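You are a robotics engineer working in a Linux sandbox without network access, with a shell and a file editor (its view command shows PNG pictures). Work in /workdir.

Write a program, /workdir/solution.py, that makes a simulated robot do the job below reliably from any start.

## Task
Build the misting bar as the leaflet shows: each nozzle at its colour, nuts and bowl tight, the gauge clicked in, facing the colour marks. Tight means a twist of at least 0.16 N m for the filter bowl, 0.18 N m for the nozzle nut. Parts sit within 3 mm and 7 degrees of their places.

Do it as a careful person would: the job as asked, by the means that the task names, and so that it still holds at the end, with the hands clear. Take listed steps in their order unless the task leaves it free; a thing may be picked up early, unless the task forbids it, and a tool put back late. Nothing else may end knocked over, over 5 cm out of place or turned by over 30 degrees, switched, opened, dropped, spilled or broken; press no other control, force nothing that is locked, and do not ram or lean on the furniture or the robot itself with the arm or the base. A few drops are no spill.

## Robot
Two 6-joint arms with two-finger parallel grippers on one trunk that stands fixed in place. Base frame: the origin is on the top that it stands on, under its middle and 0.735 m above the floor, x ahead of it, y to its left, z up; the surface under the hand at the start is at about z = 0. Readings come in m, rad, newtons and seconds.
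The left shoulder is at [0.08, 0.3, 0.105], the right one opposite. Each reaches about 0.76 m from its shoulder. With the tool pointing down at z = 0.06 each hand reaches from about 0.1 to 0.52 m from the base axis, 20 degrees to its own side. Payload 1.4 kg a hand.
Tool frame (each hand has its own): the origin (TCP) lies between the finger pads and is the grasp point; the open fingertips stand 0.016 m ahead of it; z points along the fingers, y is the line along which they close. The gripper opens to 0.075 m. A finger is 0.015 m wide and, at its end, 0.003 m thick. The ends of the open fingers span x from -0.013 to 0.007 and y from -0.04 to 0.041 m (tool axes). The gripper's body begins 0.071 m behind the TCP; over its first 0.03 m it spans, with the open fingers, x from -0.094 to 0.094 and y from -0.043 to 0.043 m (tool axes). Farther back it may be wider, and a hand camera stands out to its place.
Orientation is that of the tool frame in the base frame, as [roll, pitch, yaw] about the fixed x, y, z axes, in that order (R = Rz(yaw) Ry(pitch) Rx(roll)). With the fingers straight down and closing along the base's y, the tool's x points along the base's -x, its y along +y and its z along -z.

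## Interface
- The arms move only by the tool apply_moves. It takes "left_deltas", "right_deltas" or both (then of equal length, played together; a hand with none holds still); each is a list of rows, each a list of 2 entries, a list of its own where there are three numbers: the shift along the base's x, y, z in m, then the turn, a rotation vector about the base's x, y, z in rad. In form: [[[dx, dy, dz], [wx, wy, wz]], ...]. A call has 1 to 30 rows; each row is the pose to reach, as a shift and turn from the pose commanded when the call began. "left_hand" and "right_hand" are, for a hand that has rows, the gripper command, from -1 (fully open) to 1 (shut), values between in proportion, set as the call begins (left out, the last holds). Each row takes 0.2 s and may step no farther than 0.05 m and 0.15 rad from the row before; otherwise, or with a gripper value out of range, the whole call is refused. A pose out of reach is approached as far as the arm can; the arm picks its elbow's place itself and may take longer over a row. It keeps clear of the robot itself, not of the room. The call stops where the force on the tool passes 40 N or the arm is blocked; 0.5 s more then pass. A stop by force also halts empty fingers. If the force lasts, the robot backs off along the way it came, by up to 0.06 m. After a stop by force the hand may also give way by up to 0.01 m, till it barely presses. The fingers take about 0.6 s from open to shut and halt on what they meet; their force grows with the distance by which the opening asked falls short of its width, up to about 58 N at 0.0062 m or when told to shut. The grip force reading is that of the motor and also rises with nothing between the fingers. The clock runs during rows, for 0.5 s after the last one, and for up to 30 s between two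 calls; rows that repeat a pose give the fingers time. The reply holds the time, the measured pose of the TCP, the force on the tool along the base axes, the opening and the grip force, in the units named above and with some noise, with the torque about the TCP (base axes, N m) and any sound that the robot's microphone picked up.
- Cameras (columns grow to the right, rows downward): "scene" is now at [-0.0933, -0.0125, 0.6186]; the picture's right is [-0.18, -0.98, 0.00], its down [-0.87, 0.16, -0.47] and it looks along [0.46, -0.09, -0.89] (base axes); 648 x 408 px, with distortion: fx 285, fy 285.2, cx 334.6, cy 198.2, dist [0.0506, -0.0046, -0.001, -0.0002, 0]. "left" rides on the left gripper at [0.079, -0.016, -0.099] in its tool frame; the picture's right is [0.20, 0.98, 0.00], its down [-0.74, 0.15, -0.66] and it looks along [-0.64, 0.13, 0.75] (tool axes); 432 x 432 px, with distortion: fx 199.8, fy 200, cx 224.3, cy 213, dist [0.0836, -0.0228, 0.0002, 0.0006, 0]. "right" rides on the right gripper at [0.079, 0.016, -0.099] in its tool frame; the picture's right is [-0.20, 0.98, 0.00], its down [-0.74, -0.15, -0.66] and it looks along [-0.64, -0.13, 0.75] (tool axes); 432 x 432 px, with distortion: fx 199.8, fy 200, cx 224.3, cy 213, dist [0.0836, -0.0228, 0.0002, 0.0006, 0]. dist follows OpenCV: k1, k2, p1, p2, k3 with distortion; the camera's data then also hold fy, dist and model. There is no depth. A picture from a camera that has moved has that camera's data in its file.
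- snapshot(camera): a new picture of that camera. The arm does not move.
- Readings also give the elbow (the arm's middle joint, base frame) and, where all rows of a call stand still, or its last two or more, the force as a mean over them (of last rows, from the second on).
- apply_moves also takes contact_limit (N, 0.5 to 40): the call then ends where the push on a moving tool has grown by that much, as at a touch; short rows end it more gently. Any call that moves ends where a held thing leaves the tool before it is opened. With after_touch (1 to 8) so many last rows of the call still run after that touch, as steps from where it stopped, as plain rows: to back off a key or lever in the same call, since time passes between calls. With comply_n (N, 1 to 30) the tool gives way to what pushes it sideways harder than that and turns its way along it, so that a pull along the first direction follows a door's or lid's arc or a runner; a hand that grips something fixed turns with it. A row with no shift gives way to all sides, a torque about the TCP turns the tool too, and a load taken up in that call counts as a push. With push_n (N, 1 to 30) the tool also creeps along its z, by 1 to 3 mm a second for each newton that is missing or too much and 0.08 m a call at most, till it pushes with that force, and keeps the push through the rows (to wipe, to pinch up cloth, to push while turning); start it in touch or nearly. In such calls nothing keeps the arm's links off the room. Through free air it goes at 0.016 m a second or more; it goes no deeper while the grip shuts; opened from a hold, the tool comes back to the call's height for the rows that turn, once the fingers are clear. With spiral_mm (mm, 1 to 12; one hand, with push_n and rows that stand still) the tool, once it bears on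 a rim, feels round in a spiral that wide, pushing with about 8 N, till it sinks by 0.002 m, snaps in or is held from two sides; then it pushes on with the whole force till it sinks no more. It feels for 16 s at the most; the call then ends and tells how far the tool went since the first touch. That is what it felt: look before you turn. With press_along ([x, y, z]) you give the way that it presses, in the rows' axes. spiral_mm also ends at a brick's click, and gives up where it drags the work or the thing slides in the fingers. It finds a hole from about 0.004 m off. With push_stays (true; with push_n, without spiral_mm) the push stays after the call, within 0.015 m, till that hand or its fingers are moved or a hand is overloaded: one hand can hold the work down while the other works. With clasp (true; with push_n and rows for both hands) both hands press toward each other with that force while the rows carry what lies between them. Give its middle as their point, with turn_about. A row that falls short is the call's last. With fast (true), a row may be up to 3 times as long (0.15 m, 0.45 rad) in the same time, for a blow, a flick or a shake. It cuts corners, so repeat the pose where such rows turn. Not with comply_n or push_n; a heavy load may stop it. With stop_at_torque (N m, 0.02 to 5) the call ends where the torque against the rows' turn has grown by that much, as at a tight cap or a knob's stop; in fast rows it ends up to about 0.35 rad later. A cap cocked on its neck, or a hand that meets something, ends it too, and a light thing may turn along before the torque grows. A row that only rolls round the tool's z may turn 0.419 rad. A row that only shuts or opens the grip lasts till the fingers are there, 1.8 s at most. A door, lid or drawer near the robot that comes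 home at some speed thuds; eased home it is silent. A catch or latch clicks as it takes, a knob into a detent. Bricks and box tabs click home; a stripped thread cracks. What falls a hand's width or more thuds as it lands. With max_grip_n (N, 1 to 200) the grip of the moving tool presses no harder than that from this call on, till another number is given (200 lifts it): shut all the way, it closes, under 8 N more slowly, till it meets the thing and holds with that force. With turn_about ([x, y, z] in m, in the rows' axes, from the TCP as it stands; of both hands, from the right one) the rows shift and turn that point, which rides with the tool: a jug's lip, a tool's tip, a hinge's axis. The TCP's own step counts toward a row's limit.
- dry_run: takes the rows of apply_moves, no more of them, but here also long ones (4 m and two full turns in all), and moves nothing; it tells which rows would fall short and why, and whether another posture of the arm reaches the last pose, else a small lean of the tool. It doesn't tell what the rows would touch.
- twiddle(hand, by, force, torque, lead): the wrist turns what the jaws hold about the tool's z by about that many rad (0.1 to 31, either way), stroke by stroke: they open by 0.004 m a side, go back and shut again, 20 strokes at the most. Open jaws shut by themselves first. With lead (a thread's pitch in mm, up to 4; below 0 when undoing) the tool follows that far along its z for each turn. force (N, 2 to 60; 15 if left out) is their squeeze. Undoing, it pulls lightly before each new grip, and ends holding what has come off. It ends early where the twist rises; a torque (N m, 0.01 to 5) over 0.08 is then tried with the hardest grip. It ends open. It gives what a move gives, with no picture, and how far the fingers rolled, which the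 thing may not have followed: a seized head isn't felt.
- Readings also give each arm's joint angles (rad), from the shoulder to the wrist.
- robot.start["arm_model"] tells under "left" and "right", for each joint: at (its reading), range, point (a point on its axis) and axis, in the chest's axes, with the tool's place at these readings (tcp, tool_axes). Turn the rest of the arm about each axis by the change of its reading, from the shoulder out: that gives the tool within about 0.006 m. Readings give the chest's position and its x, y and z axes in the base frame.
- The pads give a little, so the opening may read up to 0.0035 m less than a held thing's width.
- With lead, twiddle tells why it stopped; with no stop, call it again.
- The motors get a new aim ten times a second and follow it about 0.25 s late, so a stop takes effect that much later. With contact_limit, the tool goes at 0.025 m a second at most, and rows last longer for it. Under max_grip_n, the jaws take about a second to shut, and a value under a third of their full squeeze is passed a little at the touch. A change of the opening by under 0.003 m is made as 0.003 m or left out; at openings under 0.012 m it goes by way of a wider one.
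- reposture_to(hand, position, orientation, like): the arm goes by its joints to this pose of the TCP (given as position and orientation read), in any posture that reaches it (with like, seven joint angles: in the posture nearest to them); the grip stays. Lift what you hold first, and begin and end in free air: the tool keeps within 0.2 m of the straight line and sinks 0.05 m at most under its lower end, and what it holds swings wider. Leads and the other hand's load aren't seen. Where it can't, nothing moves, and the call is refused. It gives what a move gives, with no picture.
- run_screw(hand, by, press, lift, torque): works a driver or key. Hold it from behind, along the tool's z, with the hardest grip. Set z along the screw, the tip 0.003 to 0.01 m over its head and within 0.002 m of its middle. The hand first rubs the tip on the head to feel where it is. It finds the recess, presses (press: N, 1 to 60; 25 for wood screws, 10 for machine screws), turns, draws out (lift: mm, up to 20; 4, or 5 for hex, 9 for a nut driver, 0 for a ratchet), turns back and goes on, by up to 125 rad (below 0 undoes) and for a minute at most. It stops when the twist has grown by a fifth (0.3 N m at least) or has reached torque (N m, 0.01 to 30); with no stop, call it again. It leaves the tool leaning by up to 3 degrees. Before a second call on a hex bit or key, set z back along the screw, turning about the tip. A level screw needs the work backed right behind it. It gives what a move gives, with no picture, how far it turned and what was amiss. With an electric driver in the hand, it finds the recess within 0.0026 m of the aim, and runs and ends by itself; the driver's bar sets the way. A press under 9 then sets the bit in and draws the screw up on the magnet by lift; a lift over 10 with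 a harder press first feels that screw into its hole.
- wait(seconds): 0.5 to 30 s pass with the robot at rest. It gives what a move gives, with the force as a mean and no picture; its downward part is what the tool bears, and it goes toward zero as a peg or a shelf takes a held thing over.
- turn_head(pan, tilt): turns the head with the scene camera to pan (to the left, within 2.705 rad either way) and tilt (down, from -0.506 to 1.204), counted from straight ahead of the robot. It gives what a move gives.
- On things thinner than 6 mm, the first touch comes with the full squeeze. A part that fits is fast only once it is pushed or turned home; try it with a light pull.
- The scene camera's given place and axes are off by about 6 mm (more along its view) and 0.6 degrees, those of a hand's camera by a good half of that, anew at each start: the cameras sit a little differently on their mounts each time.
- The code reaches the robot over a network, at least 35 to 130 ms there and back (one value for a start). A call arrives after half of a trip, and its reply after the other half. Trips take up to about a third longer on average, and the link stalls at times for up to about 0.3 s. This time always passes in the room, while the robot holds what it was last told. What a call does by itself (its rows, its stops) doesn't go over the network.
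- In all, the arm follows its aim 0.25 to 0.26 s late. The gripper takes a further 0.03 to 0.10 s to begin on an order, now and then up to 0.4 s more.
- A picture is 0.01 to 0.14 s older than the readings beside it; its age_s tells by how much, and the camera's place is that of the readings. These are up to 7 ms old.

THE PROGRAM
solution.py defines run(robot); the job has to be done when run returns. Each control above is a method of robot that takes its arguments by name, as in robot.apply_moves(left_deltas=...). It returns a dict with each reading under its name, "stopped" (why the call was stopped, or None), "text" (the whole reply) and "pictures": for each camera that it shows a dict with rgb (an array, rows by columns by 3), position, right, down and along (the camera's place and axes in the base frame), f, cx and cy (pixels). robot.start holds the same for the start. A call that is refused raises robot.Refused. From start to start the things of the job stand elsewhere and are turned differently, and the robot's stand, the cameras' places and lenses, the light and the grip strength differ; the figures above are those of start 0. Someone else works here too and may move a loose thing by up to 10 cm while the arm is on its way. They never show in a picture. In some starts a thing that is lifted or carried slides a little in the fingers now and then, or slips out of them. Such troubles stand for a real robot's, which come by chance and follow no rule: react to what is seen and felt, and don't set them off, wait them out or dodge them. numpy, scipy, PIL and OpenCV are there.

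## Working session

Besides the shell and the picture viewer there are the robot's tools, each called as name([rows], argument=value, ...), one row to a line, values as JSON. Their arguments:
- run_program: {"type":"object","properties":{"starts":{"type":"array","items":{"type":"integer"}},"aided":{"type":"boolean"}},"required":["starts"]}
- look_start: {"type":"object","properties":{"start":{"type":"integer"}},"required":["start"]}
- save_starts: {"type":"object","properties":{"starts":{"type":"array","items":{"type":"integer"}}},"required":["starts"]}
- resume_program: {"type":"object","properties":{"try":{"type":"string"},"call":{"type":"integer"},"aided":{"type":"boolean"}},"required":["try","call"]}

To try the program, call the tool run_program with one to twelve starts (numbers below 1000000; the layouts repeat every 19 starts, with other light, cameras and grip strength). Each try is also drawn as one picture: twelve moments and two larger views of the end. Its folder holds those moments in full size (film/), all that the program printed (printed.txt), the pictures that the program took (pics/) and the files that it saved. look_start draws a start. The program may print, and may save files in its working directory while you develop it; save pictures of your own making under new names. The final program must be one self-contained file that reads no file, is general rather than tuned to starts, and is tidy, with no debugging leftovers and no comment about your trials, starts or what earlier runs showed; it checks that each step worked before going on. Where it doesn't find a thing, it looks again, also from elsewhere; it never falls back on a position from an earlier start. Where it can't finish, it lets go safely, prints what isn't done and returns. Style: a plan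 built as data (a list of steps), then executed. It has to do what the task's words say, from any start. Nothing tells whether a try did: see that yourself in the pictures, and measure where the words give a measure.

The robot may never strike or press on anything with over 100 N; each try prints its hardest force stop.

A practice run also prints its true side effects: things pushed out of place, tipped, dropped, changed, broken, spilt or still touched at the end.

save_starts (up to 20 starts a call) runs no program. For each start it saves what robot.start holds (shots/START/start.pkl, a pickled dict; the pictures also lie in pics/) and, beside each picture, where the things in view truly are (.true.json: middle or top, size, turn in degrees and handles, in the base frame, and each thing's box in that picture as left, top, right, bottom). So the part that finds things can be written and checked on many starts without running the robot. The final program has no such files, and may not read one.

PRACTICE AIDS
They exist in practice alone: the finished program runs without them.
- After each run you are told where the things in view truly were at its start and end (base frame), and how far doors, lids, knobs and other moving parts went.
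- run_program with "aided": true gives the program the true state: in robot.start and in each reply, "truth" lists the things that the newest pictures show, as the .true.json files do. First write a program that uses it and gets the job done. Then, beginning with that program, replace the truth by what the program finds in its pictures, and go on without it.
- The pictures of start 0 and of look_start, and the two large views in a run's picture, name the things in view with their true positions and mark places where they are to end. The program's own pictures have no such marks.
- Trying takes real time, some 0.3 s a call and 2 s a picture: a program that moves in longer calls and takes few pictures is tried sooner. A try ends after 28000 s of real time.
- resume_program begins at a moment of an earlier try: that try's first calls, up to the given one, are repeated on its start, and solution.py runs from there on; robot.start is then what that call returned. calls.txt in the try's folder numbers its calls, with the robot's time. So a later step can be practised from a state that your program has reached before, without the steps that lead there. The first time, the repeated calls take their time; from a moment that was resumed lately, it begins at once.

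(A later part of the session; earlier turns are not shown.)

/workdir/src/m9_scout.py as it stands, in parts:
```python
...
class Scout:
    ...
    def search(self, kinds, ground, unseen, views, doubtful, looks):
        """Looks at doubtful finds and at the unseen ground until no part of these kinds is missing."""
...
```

```bash
cd /workdir; awk '/=====.*nut screwed/{f=1} f' runs/016_start34/log.txt | grep -v "sight\|trim\|  there" | cut -c1-170 | head -75
```

```text
[562 1038s c93] ===== nut screwed over the red nozzle
[562 1038s c94] --- leg right tilt 15 style 1 (0, 0) total 0.5 [0.21 0.1  2.11 0.66 1.59 0.12] goal
[564 1042s c94] cal right 0.66 272 [1.7] 14 0 
[564 1042s c94] recheck 1.82 nut [ 356.3 -235.1   18.9] tip 1 | err [ 1.3 -0.1 -1.1] tilt 0 yaw -90.0 true [ 355. -235.   20.]
[566 1045s c94] last 0.89 nut [ 355.6 -234.5   19.5] tip 1 | err [ 0.6  0.5 -0.5] tilt 0 yaw -90.0 true [ 355. -235.   20.]
[568 1049s c94] pick at [-0.6 -0.2  0.6] [-0.1  0.   0.2]
[569 1050s c94] gripped 0.0282 0.0285
[571 1052s c94] held 0.89 [-0.3 -0.1 -0.1] [-0.2  0.3  0.1] nut [ 356.1 -235.3   49.3] tip 1 | err [ 1.1 -0.3  0.3] tilt 1 yaw -90.0 true [ 355. -235.   49.]
[573 1056s c94] held 0.81 [-0.1 -0.1  0.2] [ 0.1  0.1 -0. ] nut [374.6  40.7 133.9] tip 6 | err [ 1.6 -0.3 -0.1] tilt 7 yaw -60.0 true [373.  41. 134.]
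[573 1056s c95]   over [-0.8 -1.1  0. ] turn 0.2 lean 0 tool 15
[576 1058s c95] held 0.85 [0.  0.1 0. ] [-0.2  0.2  0. ] nut [373.5  40.8 125. ] tip 4 | err [ 1.5 -0.2  1. ] tilt 5 yaw -60.0 true [372.  41. 124.]
[576 1058s c95]   line up [2.5 1.4] 35.3 tip 3.9
[578 1062s c95] held 0.86 [ 0.  0. -0.] [-0.   0.1  0. ] nut [375.2  41.8 124.7] tip 4 | err [ 1.2 -0.2 -0.3] tilt 6 yaw -59.0 true [374.  42. 125.]
[578 1062s c95]   line up [0.5 0.2] 35.6 tip 4.2
[581 1065s c95] held 0.80 [-0.   0.1 -0.1] [-0.  -0.4 -0. ] nut [374.9  42.4 105.4] tip 2 | err [0.9 0.4 0.4] tilt 4 yaw -59.0 true [374.  42. 105.]
[581 1065s c96]   line up [0.8 0.1] 15.7 tip 2.1
[585 1075s c96] held 0.79 [-0.1 -0.   0.1] [ 0.  -0.1 -0. ] nut [375.1  42.3 104.4] tip 2 | err [1.1 0.3 0.4] tilt 4 yaw -59.0 true [374.  42. 104.]
[585 1075s c96]   line up [0.6 0.4] 15.3 tip 2.2
[591 1087s c96]    doubt hold 0.71 0.2
[591 1087s c97] held 0.71 [-0.1 -0.   0. ] [ 0.1 -0.7 -0. ] nut [374.4  42.1 101.4] tip 2 | err [0.4 1.1 0.4] tilt 3 yaw -59.0 true [374.  41. 101.]
[591 1087s c97]   line up [0.9 0.7] 11.8 tip 2.4
[595 1098s c97] held 0.78 [0.1 0.  0. ] [-0.2  0.7  0.1] nut [375.4  42.9 102.6] tip 2 | err [0.4 0.9 0.6] tilt 3 yaw -59.0 true [375.  42. 102.]
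[595 1098s c97]   line up [ 0.1 -0.2] 13.1 tip 2.0
[599 1104s c97]   tap 0 sunk 3.9 [-0.1 -0.8 -3.9] bearing 1.7
[600 1104s c97] held 0.73 [-0.4 -0.1 -0.3] [-0.  -0.3  0. ] nut [375.   42.5  85.9] tip 1 | err [ 0.   0.5 -0.1] tilt 0 yaw -63.0 true [375.  42.  86.]
[605 1110s c98] !!! the bar has moved
[607 1115s c99] bar [376.3  46.9  -0. ] [ 0.    -0.    -0.622] ('red', 'yellow', 'green', 'blue')
[612 1129s c100] ===== nut screwed over the red nozzle
[612 1129s c100] --- leg left tilt 20 style 1 (0, 0) total 0.3 [ 0.67  0.37  1.5   0.94  1.49 -0.18] goal
[614 1134s c101] cal left 0.76 753 [3.8] 22 5 
[614 1134s c101] recheck -2.80 nut [380.9  37.9 117. ] tip 0 | err [ 5.9 -4.1 31. ] tilt 0 yaw -63.0 true [375.  42.  86.]
[614 1134s c102] !!! the nut is not where it was
[614 1134s c102] ===== nut screwed over the red nozzle
[614 1134s c102] --- leg right tilt -10 style 2 (0, 0) total 1.3 [-0.07  0.7   1.3   1.14  1.37  1.52] goal
[616 1141s c102] cal right 0.55 74 [1.7] 14 0 
[616 1141s c102] recheck 1.71 nut [ 502.1 -253.3   18.9] tip 1 | err [ 0.1  0.7 -1.1] tilt 0 yaw -132.0 true [ 502. -254.   20.]
[618 1143s c103] last 0.85 nut [ 502.6 -252.7   18.9] tip 0 | err [ 0.6  1.3 -1.1] tilt 0 yaw -132.0 true [ 502. -254.   20.]
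[622 1150s c103] pick at [-0.2  0.3 -2. ] [ 0.5  0.4 -0.1]
[623 1151s c103] gripped 0.0274 0.0285
[625 1153s c103]    doubt hold 0.60 0.9
[625 1153s c103] held 0.60 [-1.1  0.2  0.3] [-0.1 -1.6 -0. ] nut [ 497.9 -253.9   41. ] tip 2 | err [-0.1  0.1 -1. ] tilt 0 yaw -132.0 true [ 498. -254.   42.]
[629 1168s c104]    doubt hold 0.53 0.3
[629 1168s c105] held 0.53 [-0.2  0.   0.3] [-0.1 -0.6 -0. ] nut [372.1  44.1 137.8] tip 6 | err [2.1 0.1 0.8] tilt 7 yaw 116.0 true [370.  44. 137.]
[629 1168s c105]   over [-3.2  2.8 -0. ] turn 0.6 lean 0 tool 12
[632 1172s c105] held 0.56 [ 0. -0. -0.] [ 0.1 -0.   0. ] nut [370.9  45.2 124.2] tip 4 | err [0.9 0.2 1.2] tilt 5 yaw 117.0 true [370.  45. 123.]
[632 1172s c105]   line up [ 4.1 -2.2] 34.5 tip 4.3
[634 1176s c105] held 0.53 [ 0.  -0.  -0.1] [-0.  -0.1 -0. ] nut [372.7  43.4 125.3] tip 4 | err [-0.3  1.4  1.3] tilt 6 yaw 117.0 true [373.  42. 124.]
[634 1176s c106]   line up [1.3 0.5] 35.3 tip 4.1
[637 1180s c106] held 0.66 [ 0.4 -0.1  0.3] [0.  2.5 0. ] nut [372.9  43.7 108.5] tip 4 | err [-0.1  1.7  1.5] tilt 5 yaw 117.0 true [373.  42. 107.]
[637 1180s c106]   line up [1.4 0.6] 18.8 tip 3.9
[643 1193s c106] held 0.69 [-0.4  0.   0. ] [-0.  -1.3 -0. ] nut [375.1  44.4 107.9] tip 3 | err [ 1.1  0.4 -0.1] tilt 5 yaw 117.0 true [374.  44. 108.]
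[643 1193s c106]   line up [-0.2 -1.3] 18.9 tip 3.3
[649 1206s c107] held 0.69 [ 0.1 -0.  -0. ] [-0.   0.3  0. ] nut [373.9  43.3 108.5] tip 4 | err [0.9 1.3 0.5] tilt 5 yaw 114.0 true [373.  42. 108.]
[649 1206s c107]   line up [0.6 0.4] 19.0 tip 3.9
[651 1209s c107]   tap 0 sunk -18.9 [ 0.4  0.4 18.9] bearing 3.5
[652 1209s c107] held 0.66 [-0.1  0.   0. ] [ 0.  -0.2 -0. ] nut [372.8  44.  108.1] tip 4 | err [-0.2  2.   0.1] tilt 5 yaw 114.0 true [373.  42. 108.]
[652 1209s c107]   touch [-0.2  0.3 18.8] [ -4.8   6.2 -18.8]
[655 1211s c107] held 0.67 [ 0. -0. -0.] [-0.   0.1 -0. ] nut [373.8  43.4 108.5] tip 4 | err [0.8 1.4 0.5] tilt 6 yaw 115.0 true [373.  42. 108.]
[655 1211s c107]   line up [0.5 0.3] 19.0 tip 4.1
[661 1224s c108] held 0.66 [ 0.1 -0.  -0. ] [0.  0.2 0. ] nut [374.   43.4 108. ] tip 4 | err [0.  1.4 0. ] tilt 6 yaw 114.0 true [374.  42. 108.]
[661 1224s c108]   line up [0.2 0.2] 19.0 tip 4.4
[663 1227s c108]   tap 1 sunk -19.4 [ 1.1  0.5 19.4] bearing 3.5
[664 1227s c108] held 0.67 [-0.1  0.   0.1] [-0.  -0.2 -0. ] nut [373.3  43.8 108.3] tip 4 | err [-0.7  1.8  0.3] tilt 6 yaw 114.0 true [374.  42. 108.]
[664 1227s c108]   touch [ 0.   0.4 19. ] [ -4.5   6.2 -19. ]
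[667 1230s c108] held 0.69 [ 0.   0.  -0.1] [-0.  0. -0.] nut [373.3  44.2 108.2] tip 5 | err [-0.7  2.2  0.2] tilt 6 yaw 114.0 true [374.  42. 108.]
[667 1230s c109]   line up [ 0.3 -0.5] 19.2 tip 4.6
[673 1244s c109] held 0.66 [ 0.  -0.  -0.1] [ 0.1 -0.1  0. ] nut [373.8  42.8 108.3] tip 5 | err [0.8 0.8 0.3] tilt 6 yaw 114.0 true [373.  42. 108.]
[673 1244s c109]   line up [ 0.8 -0.1] 19.1 tip 4.7
[679 1257s c109] held 0.67 [-0.  0.  0.] [-0.  -0.1 -0. ] nut [373.9  42.4 108.2] tip 5 | err [0.9 0.4 0.2] tilt 6 yaw 114.0 true [373.  42. 108.]
[679 1257s c109]   line up [0.7 0.2] 19.2 tip 4.7
[681 1260s c109]   tap 2 sunk -19.7 [ 0.7 -0.2 19.7] bearing 3.9
[682 1260s c109] held 0.63 [-0.  -0.   0.1] [-0.1  0.3 -0. ] nut [373.5  43.1 108.1] tip 5 | err [0.5 1.1 0.1] tilt 7 yaw 114.0 true [373.  42. 108.]
[682 1260s c110]   touch [-0.3 -0.3 19.2] [ -4.3   6.2 -19.2]
[685 1263s c110] held 0.67 [-0.  0.  0.] [ 0.  -0.2 -0. ] nut [373.8  42.6 107.9] tip 5 | err [ 0.8  0.6 -0.1] tilt 7 yaw 114.0 true [373.  42. 108.]
[685 1263s c110]   line up [1.2 1.4] 19.2 tip 5.2
```

```bash
cd /workdir; grep -E "^\[60[0-9] " runs/016_start34/log.txt | cut -c1-170; for s in 5 8 12; do echo "#### $s"; awk '/=====.*bowl/{f=1} f' runs/016_start$s/log.txt | grep -E "=====|!!!|inspect|leg|tap|GONE|stroke (left|right)" | cut -c1-170 | head -28; done
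```

```text
[600 1104s c97] held 0.73 [-0.4 -0.1 -0.3] [-0.  -0.3  0. ] nut [375.   42.5  85.9] tip 1 | err [ 0.   0.5 -0.1] tilt 0 yaw -63.0 true [375.  42.  86.]
[600 1104s c98]    sight 0.68 700 [-1.   0.7 -0.3] [-0.04  0.02 -0.02]
[605 1110s c98]    sight 0.60 660 [-0.9  0.6 -0.3] [0.02 0.05 0.02]
[605 1110s c98]    sight 0.43 99 [ 0.5 -1.   0.1] [ 0.04  0.02 -0.16]
[605 1110s c98]    sight 0.43 99 [ 0.6 -1.   0. ] [ 0.02  0.01 -0.23]
[605 1110s c98] !!! the bar has moved
[607 1115s c99] bar [376.3  46.9  -0. ] [ 0.    -0.    -0.622] ('red', 'yellow', 'green', 'blue')
#### 5
[87 174s c35] ===== bowl screwed over the screen
[87 174s c36] --- leg left tilt -60 style 2 (0, 0) total 2.9 [ 0.06 -0.15  2.4   0.3   1.55  0.02] (array([259.4,  73.4,   9.1]), False)
[89 181s c37] !!! the bowl has moved
[90 183s c37] ===== bowl screwed over the screen
[90 183s c38] --- leg left tilt -60 style 2 (0, 0) total 4.4 [ 0.23 -0.16  2.41  0.29  1.61  0.12] (array([259.4,  73.4,   9.1]), False)
[106 210s c40] --- leg left tilt 15 style 2 (0, 0) total 0.2 [ 0.85  0.06  2.08  0.74  1.51 -0.15] goal
[108 214s c41] !!! the bowl has moved
[108 214s c41] ===== bowl screwed over the screen
[108 214s c41] --- leg right tilt 20 style 2 (0, 0) total 0.4 [1.09 0.41 1.65 0.73 1.61 0.09] goal
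[111 226s c42] !!! the bowl is not where it was
[112 229s c42] ===== bowl screwed over the screen
[112 229s c42] --- leg right tilt 20 style 2 (0, 0) total 0.4 [ 1.09  0.44  1.61  0.75  1.53 -0.15] goal
[152 294s c47]   tap 0 sunk 2.3 [-0.6  0.3 -2.3] bearing 2.4
[158 301s c48] inspect 0.30 [-0.3 -0.1  0.2] bowl [376.1  70.1 105.1] tip 1 | err [ 1.1  0.1 -1.9] tilt 0 yaw 92.0 true [375.  70. 107.]
[158 301s c48] !!! the bowl is not in its place
[158 301s c48] ===== bowl screwed over the screen
[228 478s c59] !!! the bowl is nowhere to be seen
[228 478s c59] ===== bowl screwed over the screen
[294 620s c69] !!! the bowl is nowhere to be seen
[294 620s c69] ===== bowl screwed over the screen
[363 802s c79] !!! the bowl is nowhere to be seen
[363 802s c79] ===== bowl screwed over the screen
[433 990s c88] !!! the bowl is nowhere to be seen
[433 990s c88] ===== bowl screwed over the screen
[500 1159s c98] !!! the bowl is nowhere to be seen
[500 1159s c98] ===== bowl screwed over the screen
[566 1310s c109] !!! the bowl is nowhere to be seen
[566 1310s c109] ===== clearing the hands
#### 8
[123 286s c44] ===== bowl screwed over the screen
[123 286s c45] --- leg left tilt 70 style 2 (0, 0) total 3.6 [ 0.14  0.74  1.32  1.32  1.99 -0.43] (array([428. , 343.8,   9. ]), False)
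[125 292s c45] !!! the bowl has moved
[125 292s c45] ===== bowl screwed over the screen
[125 292s c46] --- leg left tilt 70 style 2 (0, 0) total 5.0 [ 0.08  0.76  1.27  1.25  2.02 -0.65] (array([428. , 343.8,   9. ]), False)
[140 315s c48] --- leg left tilt 15 style 2 (0, 0) total 0.2 [-0.12  0.29  1.8   0.81  1.53 -0.07] goal
[173 370s c51]   tap 0 sunk 0.1 [-0.2 -0.4 -0.1] bearing 3.7
[179 378s c52] inspect 0.23 [ 0.5 -1.  -0.7] bowl [377.4 118.9 104.3] tip 2 | err [12.4 -2.1  0.3] tilt 16 yaw 56.0 true [365. 121. 104.]
[179 378s c53] !!! the bowl is not in its place
[179 378s c53] ===== bowl screwed over the screen
[243 541s c65] !!! the bowl is nowhere to be seen
[243 541s c65] ===== bowl screwed over the screen
[312 716s c73] !!! the bowl is nowhere to be seen
[312 716s c73] ===== bowl screwed over the screen
[382 910s c83] !!! the bowl is nowhere to be seen
[382 910s c83] ===== bowl screwed over the screen
[448 1075s c92] !!! the bowl is nowhere to be seen
[448 1075s c92] ===== bowl screwed over the screen
[514 1233s c103] !!! the bowl is nowhere to be seen
[514 1233s c103] ===== bowl screwed over the screen
[582 1407s c113] !!! the bowl is nowhere to be seen
[582 1407s c113] ===== bowl screwed over the screen
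[647 1565s c123] !!! the bowl is nowhere to be seen
[647 1565s c123] ===== bowl screwed over the screen
[713 1724s c134] !!! the bowl is nowhere to be seen
[713 1724s c134] ===== clearing the hands
[713 1724s c134] ===== clearing the hands
#### 12
[112 241s c49] ===== bowl screwed over the screen
[112 241s c50] --- leg left tilt 70 style 2 (0, 0) total 3.0 [ 0.04  0.44  1.8   1.25  1.79 -0.51] (array([250.6,   4.7,   9. ]), False)
[114 248s c51] !!! the bowl is not where it was
[114 248s c51] ===== bowl screwed over the screen
[116 252s c53] --- leg left tilt 60 style 2 (0, 0) total 3.1 [ 0.1   0.49  1.83  1.14  2.1  -0.49] (array([250.6,   4.7,   9. ]), False)
[136 288s c55] --- leg left tilt 15 style 2 (0, 0) total 0.2 [0.96 0.28 1.82 0.8  1.53 0.04] goal
[138 290s c56] !!! the bowl is not where it was
[138 290s c56] ===== bowl screwed over the screen
[144 310s c58] --- leg left tilt -10 style 2 (0, 0) total 0.6 [ 1.19  0.35  1.79  1.06  1.72 -1.32] goal
[183 379s c61]   tap 0 sunk -1.3 [-0.8 -1.4  1.3] bearing 3.7
[205 416s c63]   tap 1 sunk -1.5 [ 0.4 -1.9  1.5] bearing 2.1
[210 420s c64]   tap 2 sunk -0.5 [ 1.7 -0.3  0.5] bearing 2.1
[233 460s c65]   tap 3 sunk -0.6 [ 1.1 -0.8  0.6] bearing 2.3
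[256 501s c67]   tap 4 sunk -0.7 [ 0.6 -0.8  0.7] bearing 2.6
[277 535s c68]   tap 5 sunk -0.4 [ 0.6 -1.2  0.4] bearing 2.4
[300 575s c70]   tap 6 sunk -0.5 [ 0.9 -1.2  0.5] bearing 2.3
[323 615s c71]   tap 7 sunk -1.4 [ 1.5 -0.8  1.4] bearing 2.9
[345 652s c73]   tap 8 sunk -1.4 [ 1.  -1.   1.4] bearing 2.5
[347 656s c74] !!! the bowl does not go in
[354 665s c74] ===== bowl screwed over the screen
[354 665s c74] --- leg left tilt -5 style 2 (0, 0) total 0.6 [ 1.12  0.42  1.65  1.12  1.63 -1.11] goal
[391 736s c81]   tap 0 sunk 1.1 [ 2.9 -1.4 -1.1] bearing 3.3
[397 747s c83] !!! the bar has moved
[404 765s c85] ===== bowl screwed over the screen
[404 765s c85] --- leg left tilt 15 style 1 (0, 0) total 0.2 [0.49 0.28 1.62 1.   1.56 0.16] goal
[407 774s c86] !!! the bowl is not where it was
[407 774s c86] ===== bowl screwed over the screen
[471 935s c99] !!! the bowl is nowhere to be seen
```

```bash
cd /workdir; cat src/m5_find.py; cat dev/tl.py
```

```text
from m4_rig import *  # dev
from devtrace import *  # dev

# ---------------------------------------------------------------- the lie of the land

class Terrain:
    """Height map of some bodies, for resting parts on them and for keeping the hands clear of them."""

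    CELL, CORNER, SHAPE = 2 * MM, np.array([-0.25, -0.95]), (520, 950)
    MARGINS = np.array([0, 2, 4, 8, 12, 18, 24, 32]) * MM

    def __init__(self, bodies, walls=(), floor=0.0):
        self.walls = walls
        self.height = np.full(self.SHAPE, floor, np.float32)
        for body in bodies:
            cells, tops = self._patch(body)
            self.height[cells] = np.maximum(self.height[cells], tops)
        self.core = cv2.erode(self.height, np.ones((3, 3), np.uint8))
        self._grown = None

    def _cell(self, points):
        return np.clip(np.rint((points[..., :2] - self.CORNER) / self.CELL).astype(int), 0, np.array(self.SHAPE) - 1)

    def _patch(self, body):
        points = body.pose(body.model.points)
        known = body.footprint
        if known is None or known[0].shape != points.shape or abs(known[0] - points).max() > 0.5 * MM:
            low, high = self._cell(points.min(0)), self._cell(points.max(0)) + 1
            grid = np.stack(np.meshgrid(*map(np.arange, low, high), indexing="ij"), -1)
            ground = np.c_[grid.reshape(-1, 2) * self.CELL + self.CORNER, np.zeros(grid.size // 2)]
            sky = points.mean(0) + 100 * Z
            rays = unit(ground - sky)
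            depth = body.model.cast(body.pose.inv(sky), rays @ body.pose.R)[0]
            tops = np.maximum(sky[2] + np.minimum(depth, 200) * rays[:, 2], 0).reshape(grid.shape[:2])
            body.footprint = points, tuple(map(slice, low, high)), tops
        return body.footprint[1:]

    def under(self, points):
        cell = self._cell(points)
        return self.core[cell[..., 0], cell[..., 1]]

    def settled(self, model, pose):
        """The pose raised or lowered until the model touches the ground."""
        points = pose(model.points)
        return pose.shifted(Z * (self.under(points) - points[:, 2]).max())

    def clearance(self, points):
        """How far each point is from the nearest thing, up to the widest margin; negative inside it."""
        if self._grown is None:
            sizes = 2 * np.rint(self.MARGINS / self.CELL).astype(int) + 1
            self._grown = np.stack([cv2.dilate(self.height, cv2.getStructuringElement(cv2.MORPH_ELLIPSE, (n, n)))
                                    for n in map(int, sizes)], -1)
        cell = self._cell(points)
        above = points[..., 2:].astype(np.float32) - self._grown[cell[..., 0], cell[..., 1]]
        return np.minimum(above, self.MARGINS.astype(np.float32)).max(-1)


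# ---------------------------------------------------------------- finding parts by their colours and shapes

# Log brightness, log red/green and log blue/green of each material, then their spreads.
LOOKS = {
    "wood": (4.95, 0.175, -0.27, 0.27, 0.04, 0.05), "table": (4.95, -0.14, -0.07, 0.3, 0.05, 0.04),
    "stain": (4.8, -0.05, -0.16, 0.25, 0.07, 0.07), "rack": (4.55, 0.235, -0.28, 0.4, 0.05, 0.07),
    "hole": (3.8, 0.2, -0.22, 0.45, 0.09, 0.1), "plate": (4.75, 0, 0, 0.4, 0.05, 0.05),
    "pipe": (5.05, 0, 0, 0.3, 0.04, 0.04), "bore": (4.3, 0, 0, 0.45, 0.06, 0.06),
    "black": (3.9, 0.02, 0, 0.38, 0.07, 0.07), "pit": (3.4, 0.04, -0.03, 0.5, 0.13, 0.13),
    "red": (4.5, 0.88, -0.07, 0.3, 0.22, 0.1), "yellow": (4.75, 0.18, -1.1, 0.25, 0.07, 0.27),
    "green": (4.5, -0.62, -0.48, 0.3, 0.16, 0.13), "blue": (4.65, -0.45, 0.53, 0.3, 0.13, 0.12),
    "orange": (4.75, 0.56, -0.57, 0.3, 0.1, 0.16), "seal": (4.35, 0.65, -0.18, 0.3, 0.17, 0.09),
    "white": (5.3, 0.025, -0.04, 0.24, 0.035, 0.045), "gauze": (4.5, 0.05, -0.06, 0.32, 0.05, 0.06),
    "mesh": (5.0, 0.015, -0.025, 0.33, 0.04, 0.055), "band": (5.0, 0.035, -0.075, 0.3, 0.04, 0.05),
    "glass": (4.95, -0.06, 0.02, 0.25, 0.045, 0.055), "brass": (4.25, 0.33, -0.95, 0.35, 0.1, 0.27),
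}
STRAY = np.float32(1.0)


class Patch:
    """A sampled part of a picture, with the evidence that each material gives against what is known to be there."""

    def __init__(self, view, world, centre, half, stride):
        self.view, self.stride = view, stride
        steps = [c + stride * np.arange(-int(h / stride), int(h / stride) + 1) for c, h in zip(centre, half)]
        self.uv = np.stack(np.meshgrid(*steps), -1)
        self.shape = self.uv.shape[:2]
        self.rays = view.ray(self.uv.reshape(-1, 2))
        colour = np.log(sum(view.sample(self.uv + stride * np.array(e)) for e in
                            itertools.product((-0.25, 0.25), repeat=2)) / 4 + 12)
        self.features = np.stack([colour.mean(-1), colour[..., 0] - colour[..., 1], colour[..., 2] - colour[..., 1]], -1)
        depth, _, _, material, _ = view.cast(world + view.robot, self.rays)
        self.depth, material = depth.reshape(self.shape), material.reshape(self.shape)
        blur = np.ones((2 * int(np.ceil(2.5 / stride)) + 1,) * 2, np.uint8)
        self._density = {}
        self.known = np.zeros(self.shape, np.float32)
        self.seen = view.inside(self.uv, 0)
        for m in np.unique(material):
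            name, near = list(PALETTE)[m], cv2.dilate((material == m).astype(np.uint8), blur) > 0
            if name in ("unknown", "finger"):
                self.seen &= ~near
            else:
                for look in {"table": ("table", "stain"), "rack": ("rack", "wood")}.get(name, (name,)):
                    self.known = np.maximum(self.known, near * self.density(look))

    def density(self, name):
        if name not in self._density:
            mean, spread = np.float32(LOOKS[name][:3]), np.float32(LOOKS[name][3:])
            off = (((self.features - mean) / spread) ** 2).sum(-1)
            self._density[name] = (1 + off / 8) ** -5.5 / spread.prod()
        return self._density[name]

    def evidence(self, m):
        """From -1, where the picture shows what was known already, to 1, where it shows this material instead."""
        ratio = (self.density(list(PALETTE)[m]) + STRAY) / (self.known + STRAY)
        return np.clip(np.log(ratio) / 2.5, -1, 1) * self.seen

    def paint(self, model, pose):
        """The model's material at each sample where it would show, else -1."""
        depth, piece, _ = model.cast(pose.inv(self.view.pose.p), self.rays @ pose.R)
        shows = depth.reshape(self.shape) < self.depth + 3 * MM
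        return np.where(shows, model.material[piece].reshape(self.shape), -1)

    def match(self, model, pose):
        """Best summed evidence for the model near this pose, and the pose shifted there."""
        paint = self.paint(model, pose)
        rows, columns = np.nonzero(paint >= 0)
        if len(rows) < 4:
            return -np.inf, pose
        cut = paint[rows.min():rows.max() + 1, columns.min():columns.max() + 1]
        total = sum(cv2.matchTemplate(self.evidence(m), np.float32(cut == m), cv2.TM_CCORR) for m in np.unique(cut[cut >= 0]))
        row, column = np.unravel_index(total.argmax(), total.shape)
        middle = pose(model.centre)
        uv = self.view.pixel(middle) + self.stride * np.array([column - columns.min(), row - rows.min()])
        return total.max(), pose.shifted(self.view.at_height(uv, middle[2]) - middle)

    def verdict(self, model, pose):
        """Summed evidence, the samples that show the model, and the share of its surroundings that look as expected."""
        paint = self.paint(model, pose)
        shows = (paint >= 0) & self.seen
        total = sum(self.evidence(m)[paint == m].sum() for m in np.unique(paint[shows]))
        grown = [cv2.dilate(np.uint8(paint >= 0), np.ones((n, n), np.uint8)) > 0 for n in (5, 11)]
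        around = grown[1] & ~grown[0] & self.seen
        return total, shows.sum(), (self.known[around] > 3 * STRAY).mean() if around.any() else 1.0


@dataclass(eq=False)
class Part(Body):
    """A part of the kit. seat: its pose in the bar's frame once it is fitted. perch: a pose in which it is propped.
    fast: whether it is screwed tight or clicked in."""
    kind: Kind = None
    sure: float = 0.0
    seat: Pose = None
    perch: Pose = None
    fast: bool = False

    @property
    def middle(self):
        return self.pose(self.model.centre)

    @property
    def tip(self):
        return angle_between(self.pose.axis, Z)


def patch_around(view, world, middle, radius, samples=15):
    half = radius * view.focal[0] / max((middle - view.pose.p) @ view.pose.R[:, 2], 0.05)
    return Patch(view, world, view.pixel(middle), (half, half), max(half / samples, 1.0))


def exposure(view, part, world):
    """Share of the part that the view shows unhidden."""
    points = part.pose(part.model.points[::5])
    ahead = (points - view.pose.p) @ view.pose.R[:, 2] > 0.04
    depth = view.cast([b for b in world if b is not part] + view.robot, unit(points - view.pose.p))[0]
    return (ahead & view.inside(view.pixel(points), 4) & (depth > norm(points - view.pose.p, axis=1) - 6 * MM)).mean()


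def judge(part, views, world):
    """Evidence for the part in square millimetres, its mean per sample, and how ordinary its surroundings look."""
    others = [b for b in world if b is not part]
    area = total = count = 0
    ordinary = []
    for view in views:
        patch = patch_around(view, others, part.middle, 1.5 * part.model.girth)
        evidence, shown, around = patch.verdict(part.model, part.pose)
        area += evidence * (patch.stride * norm(part.middle - view.pose.p) / view.focal[0] / MM) ** 2
        total, count = total + evidence, count + shown
        ordinary.append(around)
    return area / len(views), total / max(count, 8), np.mean(ordinary)


def presence(part, fit, views, world):
    """How well edges and colours together bear out a part where one is expected; about 0.4 divides yes from no."""
    return fit.quality + 0.5 * judge(part, views, world)[1]


class Finder:
    """Tells which loose part lies at a place and how, given the ground that it may rest on."""

    def __init__(self, ground, board):
        self.ground, self.board = ground, board

    def sockets(self, kind):
        """Where the foot of such a part is when it stands in one of its holes on the board."""
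        return self.board.pose((np.reshape(kind.sockets, (-1, 4))[:, :3] - kind.stem[0] * Z) * MM)

    def rest_of(self, part):
        """The nearest pose in which the part could be at rest, and how firmly to believe in it."""
        pose = part.pose
        if part.perch:
            return part.perch, (0.002, 0.002, 0.002, 0.06, 0.06, 0.5)
        upright = pose.turned(turn_onto(pose.axis, Z), part.middle)
        for place, (*_, bore) in zip(self.sockets(part.kind), part.kind.sockets):
            loose = bore - part.kind.stem[1] > 3
            if part.tip < (24 if loose else 12) * DEG and min(norm((place - p)[:2]) for p in (upright.p, pose.p)) < 6 * MM:
                lean = 0.06 if part.kind.round or not loose else 0.2
                return Pose(place, upright.R), (0.002, 0.002, 0.001, lean, lean, 0.5)
        if part.tip < 5 * DEG:
            return self.ground.settled(part.model, upright), (0.004, 0.004, 0.001, 0.03, 0.03, 0.5)
        lying = min((about(Y, tip * DEG)[2] for tip in part.kind.rests), key=lambda up: abs(up[2] - pose.axis[2])
                    - (not part.kind.round) * up @ pose.R[2])
        if part.kind.round:
            lying = np.r_[unit(pose.R[2, :2]) * abs(lying[0]), lying[2]]
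        if angle_between(lying, pose.R[2]) < 12 * DEG:
            pose = pose.turned(turn_onto(pose.R @ lying, Z), part.middle)
            return self.ground.settled(part.model, pose), (0.004, 0.004, 0.0012, 0.05, 0.05, 0.3)
        return self.ground.settled(part.model, pose), (0.004, 0.004, 0.0015, 0.12, 0.12, 0.3)

    def refine(self, part, views, world, reaches=((6, 4), (3, 2), (2,))):
        for reach in reaches:
            anchor, sigmas = self.rest_of(part)
            fit = fit_body(part, views, world, stiffness(sigmas), reach, anchor)
        return fit

    def guesses(self, kind, patch, middle):
        """For each way of resting, the best matching poses of this kind around a point seen in the patch."""
        view, centre = patch.view, kind.model.centre

        def match(R, socket):
            if socket is not None:
                return patch.match(kind.model, Pose(socket, R))
            place = middle
            for _ in range(2):
                pose = self.ground.settled(kind.model, Pose(place - R @ centre, R))
                place = view.at_height(view.pixel(middle), pose(centre)[2])
            return patch.match(kind.model, pose.shifted(place - pose(centre)))

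        rests = [(about(Y, tip * DEG), None) for tip in kind.rests] + [(about(X, 68 * DEG), None)] * (not kind.round)
        for socket in self.sockets(kind):
            if norm(view.at_height(view.pixel(middle), socket[2] + centre[2]) - socket - centre) < 0.02:
                rests.append((np.eye(3), socket))
        for rest, socket in rests:
            if kind.round and abs(rest[2, 2]) > 0.99:
                yield match(rest, socket)
                continue
            step = 30 * DEG
            best = max((match(about(Z, yaw) @ rest, socket) for yaw in np.arange(12) * step), key=lambda m: m[0])
            for step in (step / 2, step / 4):
                best = max([best] + [match(about(Z, yaw) @ best[1].R, socket) for yaw in (-step, step)], key=lambda m: m[0])
            yield best

    def follow_up(self, part, view, world, reach=0.012):
        """Finds a known part again near where it was. Returns how sure that is."""
        score, pose = patch_around(view, world, part.middle, part.model.girth + reach, 40).match(part.model, part.pose)
        if score > 3 and not part.perch:
            part.pose = pose
        self.appraise(part, [view], world)
        return part.sure

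    def appraise(self, part, views, world):
        """Fits the part to the views that show it. Returns its worth, and sets how sure it is."""
        usable = [view for view in views if exposure(view, part, world) > 0.65]
        part.sure = 0.0
        if not usable:
            return 0.0
        fit = self.refine(part, usable, world)
        area, mean, ordinary = judge(part, usable, world)
        part.sure = min(fit.quality / (0.42 if len(usable) > 1 else 0.52), mean / 0.35, ordinary / 0.55)
        log("   app", part.kind.name, mm(part.middle), round(part.tip / DEG), len(usable), np.round([area, mean, ordinary, fit.quality], 2)) if S.verbose else 0  # dev
        return max(area, 0) * fit.quality

    def identify(self, kinds, middle, views, world, reach=0.008):
        """The part of one of these kinds that best explains the views near a point, or None."""
        patch = patch_around(views[0], world, middle, 1.5 * max(k.model.girth for k in kinds) + reach, 24)
        guesses = sorted(((score, kind, pose) for kind in kinds for score, pose in self.guesses(kind, patch, middle)),
                         key=lambda g: -g[0])
        parts = [Part(kind.model, pose, kind=kind) for score, kind, pose in guesses[:6] if score > max(0.55 * guesses[0][0], 3)]
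        worths = [self.appraise(part, views, world) * (part.sure > 0.7) for part in parts]
        return parts[np.argmax(worths)] if any(worths) else None

    def blobs(self, kinds, view, world):
        """Places where the view shows something new in the colours of these kinds, with the kinds that may be there."""
        size = np.array(view.image.shape[1::-1])
        patch = Patch(view, world, size / 2, size / 2 - 2, 2.0)
        place = view.pose.p + patch.rays.reshape(*patch.shape, 3) * patch.depth[..., None]
        within = (patch.depth < 0.8) & (place[..., 0] > -0.12) & (place[..., 0] < 0.7) & (abs(place[..., 1]) < 0.8)
        groups = {}
        for kind in kinds:
            groups.setdefault(kind.shade, []).append(kind)
        found = []
        for shade, group in groups.items():
            new = np.uint8(within & (np.max([patch.evidence(MATERIAL[name]) for name in shade], 0) > 0.6))
            count, labels, stats, centres = cv2.connectedComponentsWithStats(
                cv2.morphologyEx(new, cv2.MORPH_OPEN, np.ones((2, 2), np.uint8)))
            for i in range(1, count):
                uv = patch.uv[0, 0] + patch.stride * (centres[i] - 0.5)
                depth = np.median(patch.depth[labels == i])
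                area = stats[i, cv2.CC_STAT_AREA] * (patch.stride * depth / view.focal[0] / MM) ** 2
                if 50 < area < 9000:
                    found.append((area, view.pose.p + view.ray(uv) * (depth - 15 * MM), group))
        return [f[1:] for f in sorted(found, key=lambda f: -f[0])]
# contact sheet of tiles: tl.py RUN [pattern] [first] [count] [cols]
import sys,glob,cv2,numpy as np,re
a=sys.argv[1:]+[None]*5
F=[f for r in a[0].split(',') for f in sorted(glob.glob(f'/workdir/runs/*{r}/tiles/*.jpg')) if re.search(a[1] or '',f.split('/')[-1])]
n0=int(a[2] or 0); print(len(F)); F=F[n0:][:int(a[3] or 24)]; c=int(a[4] or 6)
T=[cv2.imread(f) for f in F]; T+=[T[0]*0]*(-len(T)%c)
cv2.imwrite('/workdir/pics/v.png',np.vstack([np.hstack(T[i:i+c]) for i in range(0,len(T),c)]))
```

```bash
cd /workdir; python3 - <<'E'
import glob,cv2,numpy as np,re
def pick(run,lo,hi,pat): return [f for f in sorted(glob.glob(f'runs/016_start{run}/tiles/*.jpg')) if lo<=int(f.split('/')[-1][5:9])<=hi and re.search(pat,f)]
F=pick(5,88,160,'recheck|inspect')+pick(8,124,180,'recheck|inspect')+pick(12,113,140,'recheck')+pick(34,121,160,'recheck')
F=F[:24]; print(len(F))
T=[cv2.imread(f) for f in F]; c=6; T+=[T[0]*0]*(-len(T)%c)
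cv2.imwrite('pics/v.png',np.vstack([np.hstack(T[i:i+c]) for i in range(0,len(T),c)]))
E
for s in 5 8 12 34; do grep -E "(recheck|found|GONE|last) .*bowl" runs/016_start$s/log.txt | cut -c1-150 | head -12; echo; done
```

```text
19
[56 106s c24] found 1.54 bowl [371.4 277.   32.6] tip 93 | err [ 1.4  0.  -0.4] tilt 93 yaw 175.0 true [370. 277.  33.]
[89 181s c37] recheck 0.81 bowl [364.7 232.5  32.1] tip 94 | err [ 0.7 -1.5  0.1] tilt 92 yaw -101.0 true [364. 234.  32.]
[92 186s c38] recheck 1.17 bowl [363.9 233.1  33.4] tip 91 | err [-0.1 -0.9  1.4] tilt 92 yaw -101.0 true [364. 234.  32.]
[94 188s c39] last 0.55 bowl [364.2 233.1  33.9] tip 91 | err [ 0.2 -0.9  1.9] tilt 92 yaw -101.0 true [364. 234.  32.]
[108 214s c41] recheck 0.74 bowl [248.4  68.1  37.6] tip 2 | err [ 1.4 -2.9 -3.4] tilt 6 yaw 107.0 true [247.  71.  41.]
[111 226s c42] recheck 0.54 bowl [251.1  76.   37.5] tip 1 | err [ 4.1  3.  -1.5] tilt 0 yaw 110.0 true [247.  73.  39.]
[111 226s c42] found 1.12 bowl [249.3  74.8  37.3] tip 1 | err [ 2.3  1.8 -1.7] tilt 0 yaw 110.0 true [247.  73.  39.]
[114 231s c43] recheck 0.96 bowl [247.5  75.8  37.2] tip 2 | err [ 0.5  2.8 -1.8] tilt 0 yaw 110.0 true [247.  73.  39.]
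[116 233s c43] last 0.42 bowl [248.5  76.7  37. ] tip 1 | err [ 1.5  3.7 -2. ] tilt 0 yaw 110.0 true [247.  73.  39.]

[59 138s c24] found 1.52 bowl [416.7 337.4  33. ] tip 93 | err [-0.3  1.4  0. ] tilt 93 yaw -40.0 true [417. 336.  33.]
[125 292s c45] recheck 1.29 bowl [447.3 368.9  33.4] tip 93 | err [0.3 0.9 0.4] tilt 93 yaw 44.0 true [447. 368.  33.]
[127 295s c46] recheck 1.54 bowl [447.8 368.7  33.6] tip 93 | err [0.8 0.7 0.6] tilt 93 yaw 44.0 true [447. 368.  33.]
[129 298s c47] last 0.74 bowl [447.2 369.4  33.5] tip 92 | err [0.2 0.4 1.5] tilt 92 yaw 43.0 true [447. 369.  32.]
[142 317s c48] recheck 0.27 bowl [401.7 341.8  37.6] tip 1 | err [ 1.7 -0.2 -1.4] tilt 0 yaw 61.0 true [400. 342.  39.]
[144 320s c49] last 0.25 bowl [405.5 341.   37.3] tip 0 | err [ 5.5 -1.  -1.7] tilt 0 yaw 61.0 true [400. 342.  39.]

[57 125s c27] found 1.11 bowl [305.5 352.4  32.9] tip 93 | err [-0.5  1.4 -0.1] tilt 93 yaw -40.0 true [306. 351.  33.]
[114 248s c50] recheck -2.63 bowl [306.4 353.   32.7] tip 93 | err [ 0.4  2.  -0.3] tilt 93 yaw -40.0 true [306. 351.  33.]
[116 252s c52] found 1.22 bowl [332.4 380.4  32.4] tip 93 | err [ 0.4  0.4 -0.6] tilt 93 yaw 42.0 true [332. 380.  33.]
[118 256s c53] recheck 1.33 bowl [333.7 381.7  32.9] tip 93 | err [-0.3  0.7 -0.1] tilt 93 yaw 42.0 true [334. 381.  33.]
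[120 258s c53] last 0.57 bowl [330.2 377.4  32.8] tip 93 | err [1.2 1.4 0.8] tilt 93 yaw 42.0 true [329. 376.  32.]
[138 290s c56] recheck 0.07 bowl [249.1   7.8  37.6] tip 0 | err [ 1.1 -0.2 -1.4] tilt 0 yaw 40.0 true [248.   8.  39.]
[144 310s c57] found 1.05 bowl [248.1   8.4  38.1] tip 0 | err [ 0.1  0.4 -0.9] tilt 0 yaw 40.0 true [248.   8.  39.]
[146 316s c58] recheck 0.83 bowl [248.6   7.5  38.1] tip 0 | err [ 0.6 -0.5 -0.9] tilt 0 yaw 39.0 true [248.   8.  39.]
[148 318s c58] last 0.28 bowl [248.9   7.6  37.4] tip 2 | err [ 0.9 -0.4 -1.6] tilt 0 yaw 39.0 true [248.   8.  39.]
[356 667s c75] recheck 0.58 bowl [253.6   2.6  37.5] tip 0 | err [ 0.6 -1.4 -1.5] tilt 0 yaw 42.0 true [253.   4.  39.]
[358 670s c75] last 0.27 bowl [253.9   2.3  37.5] tip 1 | err [ 0.9 -1.7 -1.5] tilt 0 yaw 42.0 true [253.   4.  39.]
[407 774s c85] recheck 0.27 bowl [381.8 118.2  96.3] tip 2 | err [  8.8  -1.8 -10.7] tilt 0 yaw 54.0 true [373. 120. 107.]

[60 135s c27] found 1.53 bowl [313.3 372.5  32.7] tip 93 | err [-0.7 -0.5 -0.3] tilt 93 yaw 46.0 true [314. 373.  33.]
[122 260s c42] recheck 1.36 bowl [346.3 343.1  32.3] tip 93 | err [-0.7 -0.9 -0.7] tilt 93 yaw -39.0 true [347. 344.  33.]
[125 265s c43] recheck 1.39 bowl [346.4 343.4  33.2] tip 93 | err [-0.6 -0.6  0.2] tilt 93 yaw -39.0 true [347. 344.  33.]
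[127 267s c43] last 0.31 bowl [351.  339.9  32.4] tip 94 | err [-3.   0.9 -0.6] tilt 93 yaw -38.0 true [354. 339.  33.]
[142 293s c45] recheck 0.66 bowl [248.7  -0.2  37.3] tip 2 | err [ 2.7 -3.2 -1.7] tilt 0 yaw -91.0 true [246.   3.  39.]
[142 293s c45] found 0.77 bowl [249.   -0.2  37.1] tip 2 | err [ 3.  -3.2 -1.9] tilt 0 yaw -91.0 true [246.   3.  39.]
[148 312s c46] found 1.17 bowl [245.9   2.9  37.8] tip 1 | err [-0.1 -0.1 -1.2] tilt 0 yaw -91.0 true [246.   3.  39.]
[150 315s c47] recheck 0.72 bowl [247.7   1.5  37.5] tip 1 | err [ 1.7 -1.5 -1.5] tilt 0 yaw -91.0 true [246.   3.  39.]
[152 318s c47] last 0.43 bowl [248.    1.2  37.1] tip 1 | err [ 2.  -1.8 -1.9] tilt 0 yaw -91.0 true [246.   3.  39.]
[161 332s c49] recheck 0.17 bowl [248.3   1.3  37.5] tip 0 | err [ 2.3 -1.7 -1.5] tilt 0 yaw -92.0 true [246.   3.  39.]
[163 334s c49] last 0.54 bowl [246.9   1.9  37.3] tip 1 | err [ 0.9 -1.1 -1.7] tilt 0 yaw -92.0 true [246.   3.  39.]
```

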